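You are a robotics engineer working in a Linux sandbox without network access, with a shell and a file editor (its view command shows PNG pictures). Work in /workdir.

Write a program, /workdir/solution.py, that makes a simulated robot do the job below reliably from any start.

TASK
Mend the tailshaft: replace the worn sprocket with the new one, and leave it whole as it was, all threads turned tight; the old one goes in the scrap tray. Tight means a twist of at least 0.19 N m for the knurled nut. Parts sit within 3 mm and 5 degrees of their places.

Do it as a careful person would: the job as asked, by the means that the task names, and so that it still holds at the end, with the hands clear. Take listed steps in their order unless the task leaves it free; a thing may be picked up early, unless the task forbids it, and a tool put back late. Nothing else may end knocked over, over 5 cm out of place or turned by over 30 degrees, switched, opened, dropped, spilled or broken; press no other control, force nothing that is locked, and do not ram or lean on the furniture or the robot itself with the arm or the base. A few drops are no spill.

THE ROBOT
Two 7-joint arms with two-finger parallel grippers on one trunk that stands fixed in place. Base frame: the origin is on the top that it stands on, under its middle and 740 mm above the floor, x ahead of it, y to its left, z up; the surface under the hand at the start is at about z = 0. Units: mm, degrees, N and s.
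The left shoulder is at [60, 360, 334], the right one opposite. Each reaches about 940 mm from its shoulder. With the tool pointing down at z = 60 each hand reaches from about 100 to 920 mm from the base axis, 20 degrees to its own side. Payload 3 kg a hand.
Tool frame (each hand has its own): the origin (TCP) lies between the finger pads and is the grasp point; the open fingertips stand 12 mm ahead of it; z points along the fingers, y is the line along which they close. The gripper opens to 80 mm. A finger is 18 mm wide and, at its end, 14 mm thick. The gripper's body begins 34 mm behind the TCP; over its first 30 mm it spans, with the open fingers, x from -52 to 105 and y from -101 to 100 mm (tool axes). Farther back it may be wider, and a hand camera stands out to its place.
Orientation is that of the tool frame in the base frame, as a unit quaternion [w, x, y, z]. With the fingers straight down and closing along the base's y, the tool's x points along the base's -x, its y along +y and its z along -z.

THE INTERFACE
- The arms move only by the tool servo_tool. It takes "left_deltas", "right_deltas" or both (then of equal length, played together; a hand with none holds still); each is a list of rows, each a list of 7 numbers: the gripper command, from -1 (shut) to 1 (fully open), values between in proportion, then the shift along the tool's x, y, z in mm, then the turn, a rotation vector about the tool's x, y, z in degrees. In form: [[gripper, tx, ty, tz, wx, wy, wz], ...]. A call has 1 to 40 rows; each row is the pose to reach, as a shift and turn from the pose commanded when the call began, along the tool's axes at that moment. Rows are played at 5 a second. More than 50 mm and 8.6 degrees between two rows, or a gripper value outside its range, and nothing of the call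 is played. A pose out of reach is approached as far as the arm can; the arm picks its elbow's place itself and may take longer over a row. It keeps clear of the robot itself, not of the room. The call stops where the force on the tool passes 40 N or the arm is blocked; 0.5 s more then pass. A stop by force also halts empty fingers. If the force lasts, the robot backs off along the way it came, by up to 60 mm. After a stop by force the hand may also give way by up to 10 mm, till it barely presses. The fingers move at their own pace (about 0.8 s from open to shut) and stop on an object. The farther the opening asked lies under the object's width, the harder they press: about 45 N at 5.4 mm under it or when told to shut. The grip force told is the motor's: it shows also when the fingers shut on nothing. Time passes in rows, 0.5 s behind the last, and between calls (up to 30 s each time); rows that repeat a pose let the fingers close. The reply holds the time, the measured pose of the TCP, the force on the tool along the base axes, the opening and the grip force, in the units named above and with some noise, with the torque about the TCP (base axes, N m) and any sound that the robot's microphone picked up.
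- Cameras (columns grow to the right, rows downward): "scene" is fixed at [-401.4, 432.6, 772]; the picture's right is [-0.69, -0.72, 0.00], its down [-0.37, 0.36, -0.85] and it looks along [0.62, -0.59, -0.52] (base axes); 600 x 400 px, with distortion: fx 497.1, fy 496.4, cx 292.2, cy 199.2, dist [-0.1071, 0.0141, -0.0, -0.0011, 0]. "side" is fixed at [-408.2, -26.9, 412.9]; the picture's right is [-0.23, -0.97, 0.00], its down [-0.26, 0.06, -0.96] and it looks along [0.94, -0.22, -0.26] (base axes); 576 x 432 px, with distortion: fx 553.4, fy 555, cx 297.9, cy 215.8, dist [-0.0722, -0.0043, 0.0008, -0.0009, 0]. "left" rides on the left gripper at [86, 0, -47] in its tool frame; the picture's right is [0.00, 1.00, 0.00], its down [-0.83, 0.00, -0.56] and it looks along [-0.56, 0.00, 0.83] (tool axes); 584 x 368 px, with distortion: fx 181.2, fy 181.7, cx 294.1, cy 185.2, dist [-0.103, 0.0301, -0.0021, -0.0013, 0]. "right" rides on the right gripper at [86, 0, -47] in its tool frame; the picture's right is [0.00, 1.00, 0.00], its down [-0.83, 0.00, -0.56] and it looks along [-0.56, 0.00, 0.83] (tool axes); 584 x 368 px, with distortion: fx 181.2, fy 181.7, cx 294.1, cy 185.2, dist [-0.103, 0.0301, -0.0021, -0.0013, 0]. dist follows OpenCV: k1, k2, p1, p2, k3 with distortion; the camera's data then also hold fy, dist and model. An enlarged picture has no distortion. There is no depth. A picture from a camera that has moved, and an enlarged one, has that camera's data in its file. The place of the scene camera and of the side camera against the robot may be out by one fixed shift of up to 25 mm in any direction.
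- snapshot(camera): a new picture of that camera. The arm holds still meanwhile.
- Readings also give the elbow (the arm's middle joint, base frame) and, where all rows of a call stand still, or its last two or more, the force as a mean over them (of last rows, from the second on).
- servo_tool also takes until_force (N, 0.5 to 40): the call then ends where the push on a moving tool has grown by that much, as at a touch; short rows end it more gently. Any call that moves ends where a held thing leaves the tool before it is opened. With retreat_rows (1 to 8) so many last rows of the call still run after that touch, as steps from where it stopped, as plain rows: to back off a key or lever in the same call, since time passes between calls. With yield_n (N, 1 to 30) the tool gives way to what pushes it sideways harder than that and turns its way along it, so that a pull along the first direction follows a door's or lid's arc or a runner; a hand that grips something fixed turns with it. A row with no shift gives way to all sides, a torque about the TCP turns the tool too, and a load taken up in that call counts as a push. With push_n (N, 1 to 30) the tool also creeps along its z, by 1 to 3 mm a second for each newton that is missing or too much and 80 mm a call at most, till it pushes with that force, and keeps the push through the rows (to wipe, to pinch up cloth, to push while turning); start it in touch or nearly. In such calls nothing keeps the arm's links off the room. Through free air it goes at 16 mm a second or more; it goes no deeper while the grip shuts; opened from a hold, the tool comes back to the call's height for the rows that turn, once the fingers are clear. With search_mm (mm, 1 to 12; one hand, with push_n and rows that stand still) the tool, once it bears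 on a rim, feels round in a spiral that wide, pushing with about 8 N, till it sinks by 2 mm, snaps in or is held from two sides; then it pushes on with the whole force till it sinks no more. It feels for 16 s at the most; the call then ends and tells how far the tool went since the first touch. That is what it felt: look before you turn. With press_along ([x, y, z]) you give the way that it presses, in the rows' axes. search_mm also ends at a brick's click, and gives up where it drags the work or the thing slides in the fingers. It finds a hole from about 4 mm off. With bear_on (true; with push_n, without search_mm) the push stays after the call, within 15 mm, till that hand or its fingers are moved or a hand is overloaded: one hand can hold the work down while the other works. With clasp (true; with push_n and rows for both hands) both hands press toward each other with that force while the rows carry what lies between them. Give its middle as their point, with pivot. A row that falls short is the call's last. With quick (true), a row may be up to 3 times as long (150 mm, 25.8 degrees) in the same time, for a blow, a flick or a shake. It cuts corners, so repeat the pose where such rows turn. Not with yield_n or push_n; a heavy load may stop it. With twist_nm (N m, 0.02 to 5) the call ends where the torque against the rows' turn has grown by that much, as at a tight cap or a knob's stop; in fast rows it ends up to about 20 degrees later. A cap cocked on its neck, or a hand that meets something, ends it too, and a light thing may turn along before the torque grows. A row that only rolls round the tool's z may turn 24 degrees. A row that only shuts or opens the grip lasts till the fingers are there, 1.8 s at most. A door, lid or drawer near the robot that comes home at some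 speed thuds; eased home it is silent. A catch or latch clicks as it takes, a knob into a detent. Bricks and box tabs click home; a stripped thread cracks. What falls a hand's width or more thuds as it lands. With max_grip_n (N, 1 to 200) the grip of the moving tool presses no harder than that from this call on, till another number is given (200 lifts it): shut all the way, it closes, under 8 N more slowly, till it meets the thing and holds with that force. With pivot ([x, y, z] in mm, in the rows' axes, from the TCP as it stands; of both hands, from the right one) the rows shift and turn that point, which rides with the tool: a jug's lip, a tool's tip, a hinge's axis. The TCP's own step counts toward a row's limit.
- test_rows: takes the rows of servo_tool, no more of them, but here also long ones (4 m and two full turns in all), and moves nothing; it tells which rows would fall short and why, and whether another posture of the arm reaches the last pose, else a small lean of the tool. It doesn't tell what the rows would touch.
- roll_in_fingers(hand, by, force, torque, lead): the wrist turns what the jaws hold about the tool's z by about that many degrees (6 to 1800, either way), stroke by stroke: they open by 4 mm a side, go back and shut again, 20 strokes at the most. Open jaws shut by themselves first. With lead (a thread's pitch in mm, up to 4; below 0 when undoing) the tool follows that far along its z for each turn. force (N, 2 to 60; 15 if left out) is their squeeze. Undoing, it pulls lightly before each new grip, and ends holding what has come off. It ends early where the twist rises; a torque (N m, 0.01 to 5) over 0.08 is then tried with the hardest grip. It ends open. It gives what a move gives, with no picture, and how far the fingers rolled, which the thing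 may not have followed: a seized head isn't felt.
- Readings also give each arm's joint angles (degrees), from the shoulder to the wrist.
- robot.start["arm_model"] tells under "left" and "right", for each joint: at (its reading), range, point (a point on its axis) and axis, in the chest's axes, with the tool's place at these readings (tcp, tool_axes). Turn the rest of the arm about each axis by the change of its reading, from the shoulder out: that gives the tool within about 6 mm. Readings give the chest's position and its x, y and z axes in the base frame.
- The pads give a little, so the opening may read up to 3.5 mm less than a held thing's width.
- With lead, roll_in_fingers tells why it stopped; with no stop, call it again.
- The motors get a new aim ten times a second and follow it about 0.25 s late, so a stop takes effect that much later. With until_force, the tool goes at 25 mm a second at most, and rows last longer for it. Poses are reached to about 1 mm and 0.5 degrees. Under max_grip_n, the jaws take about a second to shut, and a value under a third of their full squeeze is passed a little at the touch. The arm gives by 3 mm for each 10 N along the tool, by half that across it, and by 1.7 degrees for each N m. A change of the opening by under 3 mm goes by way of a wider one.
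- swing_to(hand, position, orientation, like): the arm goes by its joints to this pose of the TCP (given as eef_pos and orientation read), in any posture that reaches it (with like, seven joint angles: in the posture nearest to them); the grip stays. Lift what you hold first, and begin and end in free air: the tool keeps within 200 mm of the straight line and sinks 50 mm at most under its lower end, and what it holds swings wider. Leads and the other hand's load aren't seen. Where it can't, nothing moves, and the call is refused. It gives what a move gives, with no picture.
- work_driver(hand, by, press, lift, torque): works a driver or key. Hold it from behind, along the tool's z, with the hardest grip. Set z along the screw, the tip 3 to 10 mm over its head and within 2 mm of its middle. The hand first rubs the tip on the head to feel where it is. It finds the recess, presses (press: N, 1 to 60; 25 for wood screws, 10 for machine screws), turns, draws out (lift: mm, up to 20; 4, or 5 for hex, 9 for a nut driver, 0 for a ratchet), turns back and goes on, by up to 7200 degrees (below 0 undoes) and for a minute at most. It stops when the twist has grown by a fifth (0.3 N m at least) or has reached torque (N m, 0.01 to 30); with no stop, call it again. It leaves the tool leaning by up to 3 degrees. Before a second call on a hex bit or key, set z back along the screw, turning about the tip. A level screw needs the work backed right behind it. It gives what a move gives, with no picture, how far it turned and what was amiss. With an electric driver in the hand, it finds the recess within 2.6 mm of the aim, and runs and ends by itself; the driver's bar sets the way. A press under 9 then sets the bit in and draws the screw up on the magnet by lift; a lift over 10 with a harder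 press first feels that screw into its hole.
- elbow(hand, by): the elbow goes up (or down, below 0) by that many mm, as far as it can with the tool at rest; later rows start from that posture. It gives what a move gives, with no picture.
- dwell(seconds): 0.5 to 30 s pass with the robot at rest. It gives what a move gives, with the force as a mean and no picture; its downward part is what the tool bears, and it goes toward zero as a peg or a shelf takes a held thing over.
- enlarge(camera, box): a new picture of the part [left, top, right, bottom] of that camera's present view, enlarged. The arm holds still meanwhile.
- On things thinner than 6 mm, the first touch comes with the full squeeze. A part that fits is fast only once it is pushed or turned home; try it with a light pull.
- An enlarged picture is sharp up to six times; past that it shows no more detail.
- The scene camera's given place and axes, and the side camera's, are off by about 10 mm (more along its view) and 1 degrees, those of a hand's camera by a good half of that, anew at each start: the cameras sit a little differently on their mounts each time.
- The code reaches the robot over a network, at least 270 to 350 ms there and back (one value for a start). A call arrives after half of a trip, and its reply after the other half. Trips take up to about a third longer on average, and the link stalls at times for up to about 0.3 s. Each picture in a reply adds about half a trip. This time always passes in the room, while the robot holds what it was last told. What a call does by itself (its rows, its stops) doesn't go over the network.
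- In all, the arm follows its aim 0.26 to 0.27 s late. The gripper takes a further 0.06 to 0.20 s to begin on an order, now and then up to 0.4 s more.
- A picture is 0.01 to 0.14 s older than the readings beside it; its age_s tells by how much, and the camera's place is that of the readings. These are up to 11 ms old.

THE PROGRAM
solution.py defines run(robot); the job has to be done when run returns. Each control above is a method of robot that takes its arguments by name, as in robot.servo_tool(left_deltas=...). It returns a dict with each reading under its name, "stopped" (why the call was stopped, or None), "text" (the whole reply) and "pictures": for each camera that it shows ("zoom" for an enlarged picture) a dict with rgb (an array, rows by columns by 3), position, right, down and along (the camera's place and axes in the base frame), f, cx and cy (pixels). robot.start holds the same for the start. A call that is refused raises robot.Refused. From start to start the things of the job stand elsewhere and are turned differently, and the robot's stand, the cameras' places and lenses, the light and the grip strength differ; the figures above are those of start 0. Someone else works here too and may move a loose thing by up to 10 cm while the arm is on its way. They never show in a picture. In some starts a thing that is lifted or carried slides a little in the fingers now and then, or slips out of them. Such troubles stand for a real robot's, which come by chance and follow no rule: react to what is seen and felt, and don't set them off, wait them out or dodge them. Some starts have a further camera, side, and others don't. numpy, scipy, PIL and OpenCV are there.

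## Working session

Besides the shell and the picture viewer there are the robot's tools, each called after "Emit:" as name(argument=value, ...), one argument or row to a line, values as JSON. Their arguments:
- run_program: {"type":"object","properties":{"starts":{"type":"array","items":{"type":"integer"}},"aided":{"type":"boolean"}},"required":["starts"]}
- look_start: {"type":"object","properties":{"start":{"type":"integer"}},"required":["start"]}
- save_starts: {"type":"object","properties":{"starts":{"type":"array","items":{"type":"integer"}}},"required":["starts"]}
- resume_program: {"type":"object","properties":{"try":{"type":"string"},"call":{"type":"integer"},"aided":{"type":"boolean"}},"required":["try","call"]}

Start 0 reads:
t: 0.0
left_eef_pos: [485.0, -13.9, 342.0]
left_orientation: [0.0, 0.0, 1.0, 0.0]
left_wrist_force: [0.9, 0.9, 0.9]
left_wrist_torque: [-0.01, 0.01, 0.0]
left_gripper_width: 79.9
left_grip_force: 0.1
left_joint angles: [35.8, 2.7, 5.6, 113.7, -0.3, 63.6, 41.5]
left_elbow: [136.2, 298.1, 647.5]
right_eef_pos: [420.7, -494.6, 308.1]
right_orientation: [0.0, 0.0, 1.0, 0.0]
right_wrist_force: [-0.7, 0.9, -0.3]
right_wrist_torque: [0.01, 0.0, -0.01]
right_gripper_width: 80.0
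right_grip_force: 0.0
right_joint angles: [-21.6, -27.2, 1.2, 149.8, 0.6, 57.4, -20.9]
right_elbow: [-6.0, -329.5, 653.0]
chest position: [0.1, -0.2, 334.0]
chest axes: [[1.0, -0.0002, 0.0], [0.0002, 1.0, 0.0], [0.0, 0.0, 1.0]]
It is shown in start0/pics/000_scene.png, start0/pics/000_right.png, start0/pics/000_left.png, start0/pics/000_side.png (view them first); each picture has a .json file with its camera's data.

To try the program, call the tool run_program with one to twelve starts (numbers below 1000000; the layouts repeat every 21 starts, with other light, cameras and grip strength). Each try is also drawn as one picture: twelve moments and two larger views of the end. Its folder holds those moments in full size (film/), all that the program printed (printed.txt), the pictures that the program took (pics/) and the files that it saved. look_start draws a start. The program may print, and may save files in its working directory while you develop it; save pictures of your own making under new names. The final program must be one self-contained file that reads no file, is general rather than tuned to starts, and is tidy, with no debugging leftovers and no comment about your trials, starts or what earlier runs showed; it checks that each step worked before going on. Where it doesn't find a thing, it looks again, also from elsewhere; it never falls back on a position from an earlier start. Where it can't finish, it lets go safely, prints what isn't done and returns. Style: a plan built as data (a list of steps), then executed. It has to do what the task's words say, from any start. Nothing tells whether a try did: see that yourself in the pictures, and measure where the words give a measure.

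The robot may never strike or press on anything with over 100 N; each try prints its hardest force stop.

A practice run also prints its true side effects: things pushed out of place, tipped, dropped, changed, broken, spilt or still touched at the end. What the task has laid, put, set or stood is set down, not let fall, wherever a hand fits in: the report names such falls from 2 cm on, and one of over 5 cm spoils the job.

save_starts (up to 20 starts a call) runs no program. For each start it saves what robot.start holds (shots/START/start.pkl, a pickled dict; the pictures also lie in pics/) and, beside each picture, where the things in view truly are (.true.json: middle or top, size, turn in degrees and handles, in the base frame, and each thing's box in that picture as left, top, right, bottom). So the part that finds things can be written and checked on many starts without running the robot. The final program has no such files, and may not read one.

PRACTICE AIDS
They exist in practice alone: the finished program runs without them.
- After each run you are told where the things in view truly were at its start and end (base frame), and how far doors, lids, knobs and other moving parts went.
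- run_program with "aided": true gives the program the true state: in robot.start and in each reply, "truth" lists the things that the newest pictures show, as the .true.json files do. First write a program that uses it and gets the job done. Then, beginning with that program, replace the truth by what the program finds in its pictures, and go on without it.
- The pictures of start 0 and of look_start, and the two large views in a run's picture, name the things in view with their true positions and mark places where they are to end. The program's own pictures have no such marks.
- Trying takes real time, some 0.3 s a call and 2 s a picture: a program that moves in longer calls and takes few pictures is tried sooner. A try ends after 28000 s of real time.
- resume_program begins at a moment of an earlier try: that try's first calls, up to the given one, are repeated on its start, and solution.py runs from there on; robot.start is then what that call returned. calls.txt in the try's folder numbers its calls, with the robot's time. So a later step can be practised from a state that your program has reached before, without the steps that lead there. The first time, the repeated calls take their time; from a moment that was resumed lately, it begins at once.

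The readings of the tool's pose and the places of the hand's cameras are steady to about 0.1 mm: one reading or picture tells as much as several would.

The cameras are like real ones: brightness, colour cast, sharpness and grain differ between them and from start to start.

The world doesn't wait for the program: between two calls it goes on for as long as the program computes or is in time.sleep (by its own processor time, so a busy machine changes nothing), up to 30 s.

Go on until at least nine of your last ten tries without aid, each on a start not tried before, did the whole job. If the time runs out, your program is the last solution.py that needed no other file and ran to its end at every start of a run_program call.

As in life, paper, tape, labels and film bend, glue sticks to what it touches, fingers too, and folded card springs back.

```bash
cd /workdir; ls -laR . | head -60; nproc; free -g; python3 -c "import cv2, scipy, numpy, sys; print(cv2.__version__, scipy.__version__, numpy.__version__, sys.version)"
```

```text
.:
total 16
drwxr-xr-x  4 agent agent 4096 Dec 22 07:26 .
drwxr-xr-x 22 root  root  4096 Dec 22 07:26 ..
drwxr-xr-x  2 agent agent 4096 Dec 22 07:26 pics
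drwxr-xr-x  3 agent agent 4096 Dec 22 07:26 start0

./pics:
total 8
drwxr-xr-x 2 agent agent 4096 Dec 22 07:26 .
drwxr-xr-x 4 agent agent 4096 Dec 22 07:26 ..

./start0:
total 12
drwxr-xr-x 3 agent agent 4096 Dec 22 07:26 .
drwxr-xr-x 4 agent agent 4096 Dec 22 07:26 ..
drwxr-xr-x 2 agent agent 4096 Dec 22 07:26 pics

./start0/pics:
total 1124
drwxr-xr-x 2 agent agent   4096 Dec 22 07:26 .
drwxr-xr-x 3 agent agent   4096 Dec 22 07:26 ..
-rw-r--r-- 1 agent agent    271 Jan  1  1970 000_left.json
-rw-r--r-- 1 agent agent 259315 Jan  1  1970 000_left.png
-rw-r--r-- 1 agent agent    271 Jan  1  1970 000_right.json
-rw-r--r-- 1 agent agent 249650 Jan  1  1970 000_right.png
-rw-r--r-- 1 agent agent    273 Jan  1  1970 000_scene.json
-rw-r--r-- 1 agent agent 318270 Jan  1  1970 000_scene.png
-rw-r--r-- 1 agent agent    277 Jan  1  1970 000_side.json
-rw-r--r-- 1 agent agent 294907 Jan  1  1970 000_side.png
2
               total        used        free      shared  buff/cache   available
Mem:               3           0           3           0           0           3
Swap:              0           0           0
4.12.0 1.16.1 2.3.5 3.13.15 (main, Aug  5 2026, 12:25:43) [GCC 15.3.0]
```

View /workdir/start0/pics/000_scene.png

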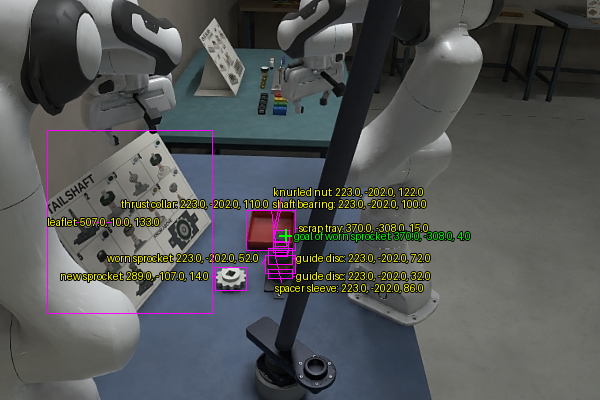

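View /workdir/start0/pics/000_right.png

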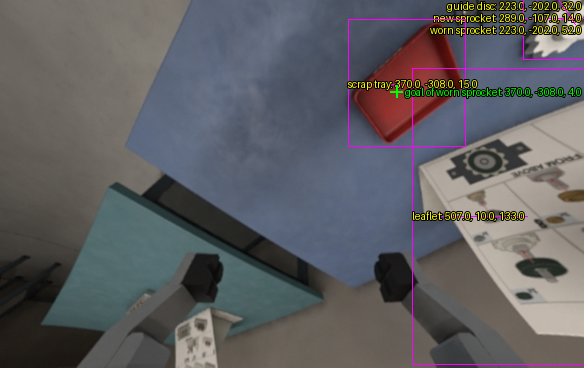

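View /workdir/start0/pics/000_left.png

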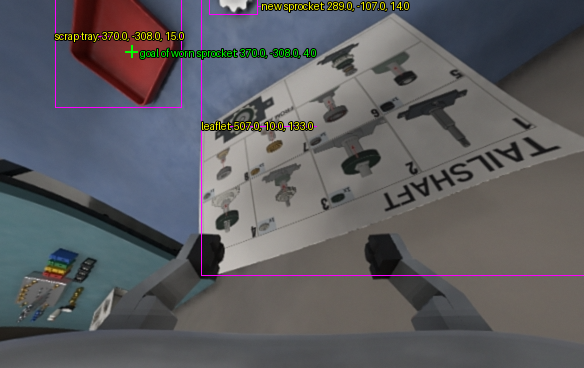

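View /workdir/start0/pics/000_side.png

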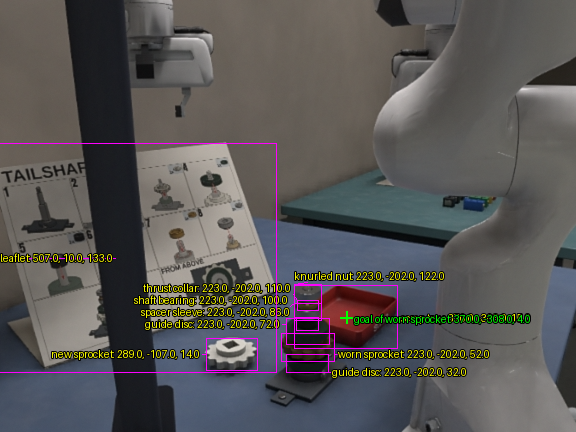

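Emit:
save_starts(
  starts=[0,1,2,3,4,5,6,7,8,9,10,11,12,13,14,15,16,17,18,19],
)

```text
shots/0: start.pkl, pics/000_scene.true.json, pics/000_right.true.json, pics/000_left.true.json, pics/000_side.true.json
shots/1: start.pkl, pics/000_scene.true.json, pics/000_right.true.json, pics/000_left.true.json, pics/000_side.true.json
shots/2: start.pkl, pics/000_scene.true.json, pics/000_right.true.json, pics/000_left.true.json, pics/000_side.true.json
shots/3: start.pkl, pics/000_scene.true.json, pics/000_right.true.json, pics/000_left.true.json, pics/000_side.true.json
shots/4: start.pkl, pics/000_scene.true.json, pics/000_right.true.json, pics/000_left.true.json, pics/000_side.true.json
shots/5: start.pkl, pics/000_scene.true.json, pics/000_right.true.json, pics/000_left.true.json, pics/000_side.true.json
shots/6: start.pkl, pics/000_scene.true.json, pics/000_right.true.json, pics/000_left.true.json, pics/000_side.true.json
shots/7: start.pkl, pics/000_scene.true.json, pics/000_right.true.json, pics/000_left.true.json, pics/000_side.true.json
shots/8: start.pkl, pics/000_scene.true.json, pics/000_right.true.json, pics/000_left.true.json, pics/000_side.true.json
shots/9: start.pkl, pics/000_scene.true.json, pics/000_right.true.json, pics/000_left.true.json, pics/000_side.true.json
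shots/10: start.pkl, pics/000_scene.true.json, pics/000_right.true.json, pics/000_left.true.json, pics/000_side.true.json
shots/11: start.pkl, pics/000_scene.true.json, pics/000_right.true.json, pics/000_left.true.json, pics/000_side.true.json
shots/12: start.pkl, pics/000_scene.true.json, pics/000_right.true.json, pics/000_left.true.json, pics/000_side.true.json
shots/13: start.pkl, pics/000_scene.true.json, pics/000_right.true.json, pics/000_left.true.json, pics/000_side.true.json
shots/14: start.pkl, pics/000_scene.true.json, pics/000_right.true.json, pics/000_left.true.json, pics/000_side.true.json
shots/15: start.pkl, pics/000_scene.true.json, pics/000_right.true.json, pics/000_left.true.json, pics/000_side.true.json
shots/16: start.pkl, pics/000_scene.true.json, pics/000_right.true.json, pics/000_left.true.json, pics/000_side.true.json
shots/17: start.pkl, pics/000_scene.true.json, pics/000_right.true.json, pics/000_left.true.json, pics/000_side.true.json
shots/18: start.pkl, pics/000_scene.true.json, pics/000_right.true.json, pics/000_left.true.json, pics/000_side.true.json
shots/19: start.pkl, pics/000_scene.true.json, pics/000_right.true.json, pics/000_left.true.json, pics/000_side.true.json
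```

```bash
cd /workdir; cat start0/pics/*.json; ls -R shots | head -40; ls pics | head
```

```text
{"position": [398.2, -13.7, 388.8], "right": [-0.0021, 1.0, 0.0003], "down": [0.8273, 0.0016, 0.5617], "along": [0.5617, 0.0014, -0.8273], "f": 181.2, "cx": 294.1, "cy": 185.2, "fy": 181.7, "dist": [-0.103, 0.0301, -0.0021, -0.0013, 0], "model": "radial", "age_s": 0.038}{"position": [336.1, -493.8, 355.0], "right": [-0.0021, 1.0, 0.0001], "down": [0.8273, 0.0017, 0.5617], "along": [0.5617, 0.0013, -0.8273], "f": 181.2, "cx": 294.1, "cy": 185.2, "fy": 181.7, "dist": [-0.103, 0.0301, -0.0021, -0.0013, 0], "model": "radial", "age_s": 0.04}{"position": [-401.4, 432.6, 772.0], "right": [-0.6931, -0.7208, 0.0], "down": [-0.3738, 0.3594, -0.855], "along": [0.6164, -0.5926, -0.5186], "f": 497.1, "cx": 292.2, "cy": 199.2, "fy": 496.4, "dist": [-0.1071, 0.0141, -0.0, -0.0011, 0], "model": "radial", "age_s": 0.038}{"position": [-408.2, -26.9, 412.9], "right": [-0.2315, -0.9728, 0.0], "down": [-0.2567, 0.0611, -0.9646], "along": [0.9384, -0.2233, -0.2639], "f": 553.4, "cx": 297.9, "cy": 215.8, "fy": 555.0, "dist": [-0.0722, -0.0043, 0.0008, -0.0009, 0], "model": "radial", "age_s": 0.043}shots:
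0
1
10
11
12
13
14
15
16
17
18
19
2
3
4
5
6
7
8
9

shots/0:
pics
start.pkl

shots/0/pics:
000_left.json
000_left.png
000_left.true.json
000_right.json
000_right.png
000_right.true.json
000_scene.json
000_scene.png
000_scene.true.json
000_side.json
000_side.png
000_side.true.json
```

```bash
cd /workdir; cat shots/0/pics/000_side.true.json; echo; cat shots/0/pics/000_scene.true.json; echo; python3 -c "
import pickle, numpy as np
d=pickle.load(open('shots/0/start.pkl','rb'))
for k,v in d.items():
    if k=='pictures':
        for c,p in v.items(): print(c,{a:(b.shape if a=='rgb' else b) for a,b in p.items()})
    else: print(k,repr(v))
"
```

```text
{"time_s": 0.0, "things": [{"name": "guide disc", "centre": [223.0, -202.0, 32.0], "size": [56.0, 56.0, 12.0], "yaw": -45.0, "tilt": 0, "foot_top_z": [26.0, 38.0], "box": [286, 354, 328, 372]}, {"name": "new sprocket", "centre": [289.0, -107.0, 14.0], "size": [70.0, 70.0, 28.0], "yaw": -156.0, "tilt": 0, "foot_top_z": [0.0, 28.0], "box": [206, 338, 257, 370]}, {"name": "guide disc", "centre": [223.0, -202.0, 72.0], "size": [56.0, 56.0, 12.0], "yaw": -45.0, "tilt": 0, "foot_top_z": [66.0, 78.0], "box": [286, 318, 329, 344]}, {"name": "spacer sleeve", "centre": [223.0, -202.0, 86.0], "size": [28.0, 28.0, 16.0], "yaw": -45.0, "tilt": 0, "foot_top_z": [78.0, 94.0], "box": [296, 317, 318, 330]}, {"name": "shaft bearing", "centre": [223.0, -202.0, 100.0], "size": [35.0, 35.0, 12.0], "yaw": -45.0, "tilt": 0, "foot_top_z": [94.0, 106.0], "box": [294, 303, 321, 320]}, {"name": "thrust collar", "centre": [223.0, -202.0, 110.0], "size": [26.0, 26.0, 8.0], "yaw": -45.0, "tilt": 0, "foot_top_z": [106.0, 114.0], "box": [297, 300, 318, 310]}, {"name": "knurled nut", "centre": [223.0, -202.0, 122.0], "size": [36.0, 36.0, 15.0], "yaw": -45.0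, "tilt": 0, "foot_top_z": [115.0, 130.0], "box": [294, 284, 321, 303]}, {"name": "worn sprocket", "centre": [223.0, -202.0, 52.0], "size": [70.0, 70.0, 28.0], "yaw": -45.0, "tilt": 0, "foot_top_z": [38.0, 66.0], "box": [281, 333, 334, 361]}, {"name": "scrap tray", "top": [370.0, -308.0, 4.0], "size": [140.0, 110.0], "yaw": -46.0}, {"name": "leaflet", "centre": [507.0, 10.0, 133.0], "size": [420.0, 193.0, 265.0], "yaw": -62.0, "tilt": 0, "foot_top_z": [0.0, 265.0], "box": [-4, 143, 276, 372]}, {"name": "scrap tray", "centre": [370.0, -308.0, 15.0], "size": [150.0, 120.0, 30.0], "yaw": -46.0, "tilt": 0, "foot_top_z": [0.0, 30.0], "box": [294, 285, 397, 348]}]}
{"time_s": 0.0, "things": [{"name": "guide disc", "centre": [223.0, -202.0, 32.0], "size": [56.0, 56.0, 12.0], "yaw": -45.0, "tilt": 0, "foot_top_z": [26.0, 38.0], "box": [268, 269, 292, 278]}, {"name": "new sprocket", "centre": [289.0, -107.0, 14.0], "size": [70.0, 70.0, 28.0], "yaw": -156.0, "tilt": 0, "foot_top_z": [0.0, 28.0], "box": [215, 267, 246, 290]}, {"name": "guide disc", "centre": [223.0, -202.0, 72.0], "size": [56.0, 56.0, 12.0], "yaw": -45.0, "tilt": 0, "foot_top_z": [66.0, 78.0], "box": [268, 248, 292, 264]}, {"name": "spacer sleeve", "centre": [223.0, -202.0, 86.0], "size": [28.0, 28.0, 16.0], "yaw": -45.0, "tilt": 0, "foot_top_z": [78.0, 94.0], "box": [275, 250, 287, 256]}, {"name": "shaft bearing", "centre": [223.0, -202.0, 100.0], "size": [35.0, 35.0, 12.0], "yaw": -45.0, "tilt": 0, "foot_top_z": [94.0, 106.0], "box": [273, 241, 288, 252]}, {"name": "thrust collar", "centre": [223.0, -202.0, 110.0], "size": [26.0, 26.0, 8.0], "yaw": -45.0, "tilt": 0, "foot_top_z": [106.0, 114.0], "box": [275, 241, 286, 246]}, {"name": "knurled nut", "centre": [223.0, -202.0, 122.0], "size": [36.0, 36.0, 15.0], "yaw":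 -45.0, "tilt": 0, "foot_top_z": [115.0, 130.0], "box": [273, 230, 289, 242]}, {"name": "worn sprocket", "centre": [223.0, -202.0, 52.0], "size": [70.0, 70.0, 28.0], "yaw": -45.0, "tilt": 0, "foot_top_z": [38.0, 66.0], "box": [265, 255, 295, 273]}, {"name": "scrap tray", "top": [370.0, -308.0, 4.0], "size": [140.0, 110.0], "yaw": -46.0}, {"name": "leaflet", "centre": [507.0, 10.0, 133.0], "size": [420.0, 193.0, 265.0], "yaw": -62.0, "tilt": 0, "foot_top_z": [0.0, 265.0], "box": [47, 130, 212, 313]}, {"name": "scrap tray", "centre": [370.0, -308.0, 15.0], "size": [150.0, 120.0, 30.0], "yaw": -46.0, "tilt": 0, "foot_top_z": [0.0, 30.0], "box": [246, 210, 295, 250]}]}
stopped None
text 't: 0.0\nleft_eef_pos: [485.0, -13.9, 342.0]\nleft_orientation: [0.0, 0.0, 1.0, 0.0]\nleft_wrist_force: [0.9, 0.9, 0.9]\nleft_wrist_torque: [-0.01, 0.01, 0.0]\nleft_gripper_width: 79.9\nleft_grip_force: 0.1\nleft_joint angles: [35.8, 2.7, 5.6, 113.7, -0.3, 63.6, 41.5]\nleft_elbow: [136.2, 298.1, 647.5]\nright_eef_pos: [420.7, -494.6, 308.1]\nright_orientation: [0.0, 0.0, 1.0, 0.0]\nright_wrist_force: [-0.7, 0.9, -0.3]\nright_wrist_torque: [0.01, 0.0, -0.01]\nright_gripper_width: 80.0\nright_grip_force: 0.0\nright_joint angles: [-21.6, -27.2, 1.2, 149.8, 0.6, 57.4, -20.9]\nright_elbow: [-6.0, -329.5, 653.0]\nchest position: [0.1, -0.2, 334.0]\nchest axes: [[1.0, -0.0002, 0.0], [0.0002, 1.0, 0.0], [0.0, 0.0, 1.0]]'
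t 0.0
left_eef_pos [485.0, -13.9, 342.0]
left_orientation [0.0, 0.0, 1.0, 0.0]
left_wrist_force [0.9, 0.9, 0.9]
left_wrist_torque [-0.01, 0.01, 0.0]
left_gripper_width 79.9
left_grip_force 0.1
left_joint angles [35.8, 2.7, 5.6, 113.7, -0.3, 63.6, 41.5]
left_elbow [136.2, 298.1, 647.5]
right_eef_pos [420.7, -494.6, 308.1]
right_orientation [0.0, 0.0, 1.0, 0.0]
right_wrist_force [-0.7, 0.9, -0.3]
right_wrist_torque [0.01, 0.0, -0.01]
right_gripper_width 80.0
right_grip_force 0.0
right_joint angles [-21.6, -27.2, 1.2, 149.8, 0.6, 57.4, -20.9]
right_elbow [-6.0, -329.5, 653.0]
chest position [0.1, -0.2, 334.0]
chest axes [[1.0, -0.0002, 0.0], [0.0002, 1.0, 0.0], [0.0, 0.0, 1.0]]
scene {'position': array([-401.4,  432.6,  772. ]), 'right': array([-0.6931, -0.7208,  0.    ]), 'down': array([-0.3738,  0.3594, -0.855 ]), 'along': array([ 0.6164, -0.5926, -0.5186]), 'f': 497.1, 'cx': 292.2, 'cy': 199.2, 'fy': 496.4, 'dist': array([-0.1071,  0.0141, -0.    , -0.0011,  0.    ]), 'model': 'radial', 'age_s': 0.038, 'rgb': (400, 600, 3)}
right {'position': array([ 336.1, -493.8,  355. ]), 'right': array([-2.1e-03,  1.0e+00,  1.0e-04]), 'down': array([0.8273, 0.0017, 0.5617]), 'along': array([ 0.5617,  0.0013, -0.8273]), 'f': 181.2, 'cx': 294.1, 'cy': 185.2, 'fy': 181.7, 'dist': array([-0.103 ,  0.0301, -0.0021, -0.0013,  0.    ]), 'model': 'radial', 'age_s': 0.04, 'rgb': (368, 584, 3)}
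left {'position': array([398.2, -13.7, 388.8]), 'right': array([-2.1e-03,  1.0e+00,  3.0e-04]), 'down': array([0.8273, 0.0016, 0.5617]), 'along': array([ 0.5617,  0.0014, -0.8273]), 'f': 181.2, 'cx': 294.1, 'cy': 185.2, 'fy': 181.7, 'dist': array([-0.103 ,  0.0301, -0.0021, -0.0013,  0.    ]), 'model': 'radial', 'age_s': 0.038, 'rgb': (368, 584, 3)}
side {'position': array([-408.2,  -26.9,  412.9]), 'right': array([-0.2315, -0.9728,  0.    ]), 'down': array([-0.2567,  0.0611, -0.9646]), 'along': array([ 0.9384, -0.2233, -0.2639]), 'f': 553.4, 'cx': 297.9, 'cy': 215.8, 'fy': 555.0, 'dist': array([-0.0722, -0.0043,  0.0008, -0.0009,  0.    ]), 'model': 'radial', 'age_s': 0.043, 'rgb': (432, 576, 3)}
arm_model {'left': {'at': [35.8, 2.72, 5.62, 113.68, -0.3, 63.61, 41.54], 'range': [[-164.0, 164.0], [-99.0, 99.0], [-164.0, 164.0], [6.0, 174.0], [-164.0, 164.0], [-33.0, 179.0], [-209.0, 119.0]], 'point': [[60.0, 360.0, 0.0], [60.0, 360.0, 0.0], [72.2, 351.2, 315.7], [134.0, 296.7, 311.8], [419.1, 44.5, 215.0], [419.1, 44.5, 215.0], [485.0, -13.8, 108.0]], 'axis': [[0.0, 0.0, -1.0], [0.5849, 0.8111, 0.0], [-0.0385, 0.0278, -0.9989], [0.6615, 0.7499, -0.0047], [-0.6704, 0.5941, 0.4445], [0.6633, 0.7484, 0.0], [0.0, 0.0, 1.0]], 'slides': [False, False, False, False, False, False, False], 'tcp': [485.0, -13.8, 8.0], 'tool_axes': [[-1.0, 0.0002, 0.0], [0.0002, 1.0, 0.0], [0.0, 0.0, -1.0]]}, 'right': {'at': [-21.63, -27.18, 1.15, 149.81, 0.63, 57.35, -20.93], 'range': [[-164.0, 164.0], [-99.0, 99.0], [-164.0, 164.0], [6.0, 174.0], [-164.0, 164.0], [-33.0, 179.0], [-209.0, 119.0]], 'point': [[60.0, -360.0, 0.0], [60.0, -360.0, 0.0], [-74.2, -306.8, 281.2], [-5.3, -332.3, 318.8], [338.5, -462.9, 181.2], [338.5, -462.9, 181.2], [420.7, -494.4, 74.2]], 'axis': [[0.0, 0.0, 1.0], [0.3686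, 0.9296, 0.0], [-0.4246, 0.1683, 0.8896], [0.3518, 0.936, -0.0092], [0.7865, -0.3009, -0.5394], [0.3574, 0.934, 0.0], [0.0001, 0.0, -1.0]], 'slides': [False, False, False, False, False, False, False], 'tcp': [420.7, -494.4, -25.8], 'tool_axes': [[-1.0, 0.0002, -0.0001], [0.0002, 1.0, 0.0], [0.0001, 0.0, -1.0]]}}
```

Emit:
save_starts(
  starts=[20,21,22,23,24,25,26,27,28,29,30,31,32,33,34,35,36,37,38,39],
)

```text
shots/20: start.pkl, pics/000_scene.true.json, pics/000_right.true.json, pics/000_left.true.json, pics/000_side.true.json
shots/21: start.pkl, pics/000_scene.true.json, pics/000_right.true.json, pics/000_left.true.json, pics/000_side.true.json
shots/22: start.pkl, pics/000_scene.true.json, pics/000_right.true.json, pics/000_left.true.json, pics/000_side.true.json
shots/23: start.pkl, pics/000_scene.true.json, pics/000_right.true.json, pics/000_left.true.json, pics/000_side.true.json
shots/24: start.pkl, pics/000_scene.true.json, pics/000_right.true.json, pics/000_left.true.json, pics/000_side.true.json
shots/25: start.pkl, pics/000_scene.true.json, pics/000_right.true.json, pics/000_left.true.json, pics/000_side.true.json
shots/26: start.pkl, pics/000_scene.true.json, pics/000_right.true.json, pics/000_left.true.json, pics/000_side.true.json
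shots/27: start.pkl, pics/000_scene.true.json, pics/000_right.true.json, pics/000_left.true.json, pics/000_side.true.json
shots/28: start.pkl, pics/000_scene.true.json, pics/000_right.true.json, pics/000_left.true.json, pics/000_side.true.json
shots/29: start.pkl, pics/000_scene.true.json, pics/000_right.true.json, pics/000_left.true.json, pics/000_side.true.json
shots/30: start.pkl, pics/000_scene.true.json, pics/000_right.true.json, pics/000_left.true.json, pics/000_side.true.json
shots/31: start.pkl, pics/000_scene.true.json, pics/000_right.true.json, pics/000_left.true.json, pics/000_side.true.json
shots/32: start.pkl, pics/000_scene.true.json, pics/000_right.true.json, pics/000_left.true.json, pics/000_side.true.json
shots/33: start.pkl, pics/000_scene.true.json, pics/000_right.true.json, pics/000_left.true.json, pics/000_side.true.json
shots/34: start.pkl, pics/000_scene.true.json, pics/000_right.true.json, pics/000_left.true.json, pics/000_side.true.json
shots/35: start.pkl, pics/000_scene.true.json, pics/000_right.true.json, pics/000_left.true.json, pics/000_side.true.json
shots/36: start.pkl, pics/000_scene.true.json, pics/000_right.true.json, pics/000_left.true.json, pics/000_side.true.json
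shots/37: start.pkl, pics/000_scene.true.json, pics/000_right.true.json, pics/000_left.true.json, pics/000_side.true.json
shots/38: start.pkl, pics/000_scene.true.json, pics/000_right.true.json, pics/000_left.true.json, pics/000_side.true.json
shots/39: start.pkl, pics/000_scene.true.json, pics/000_right.true.json, pics/000_left.true.json, pics/000_side.true.json
```

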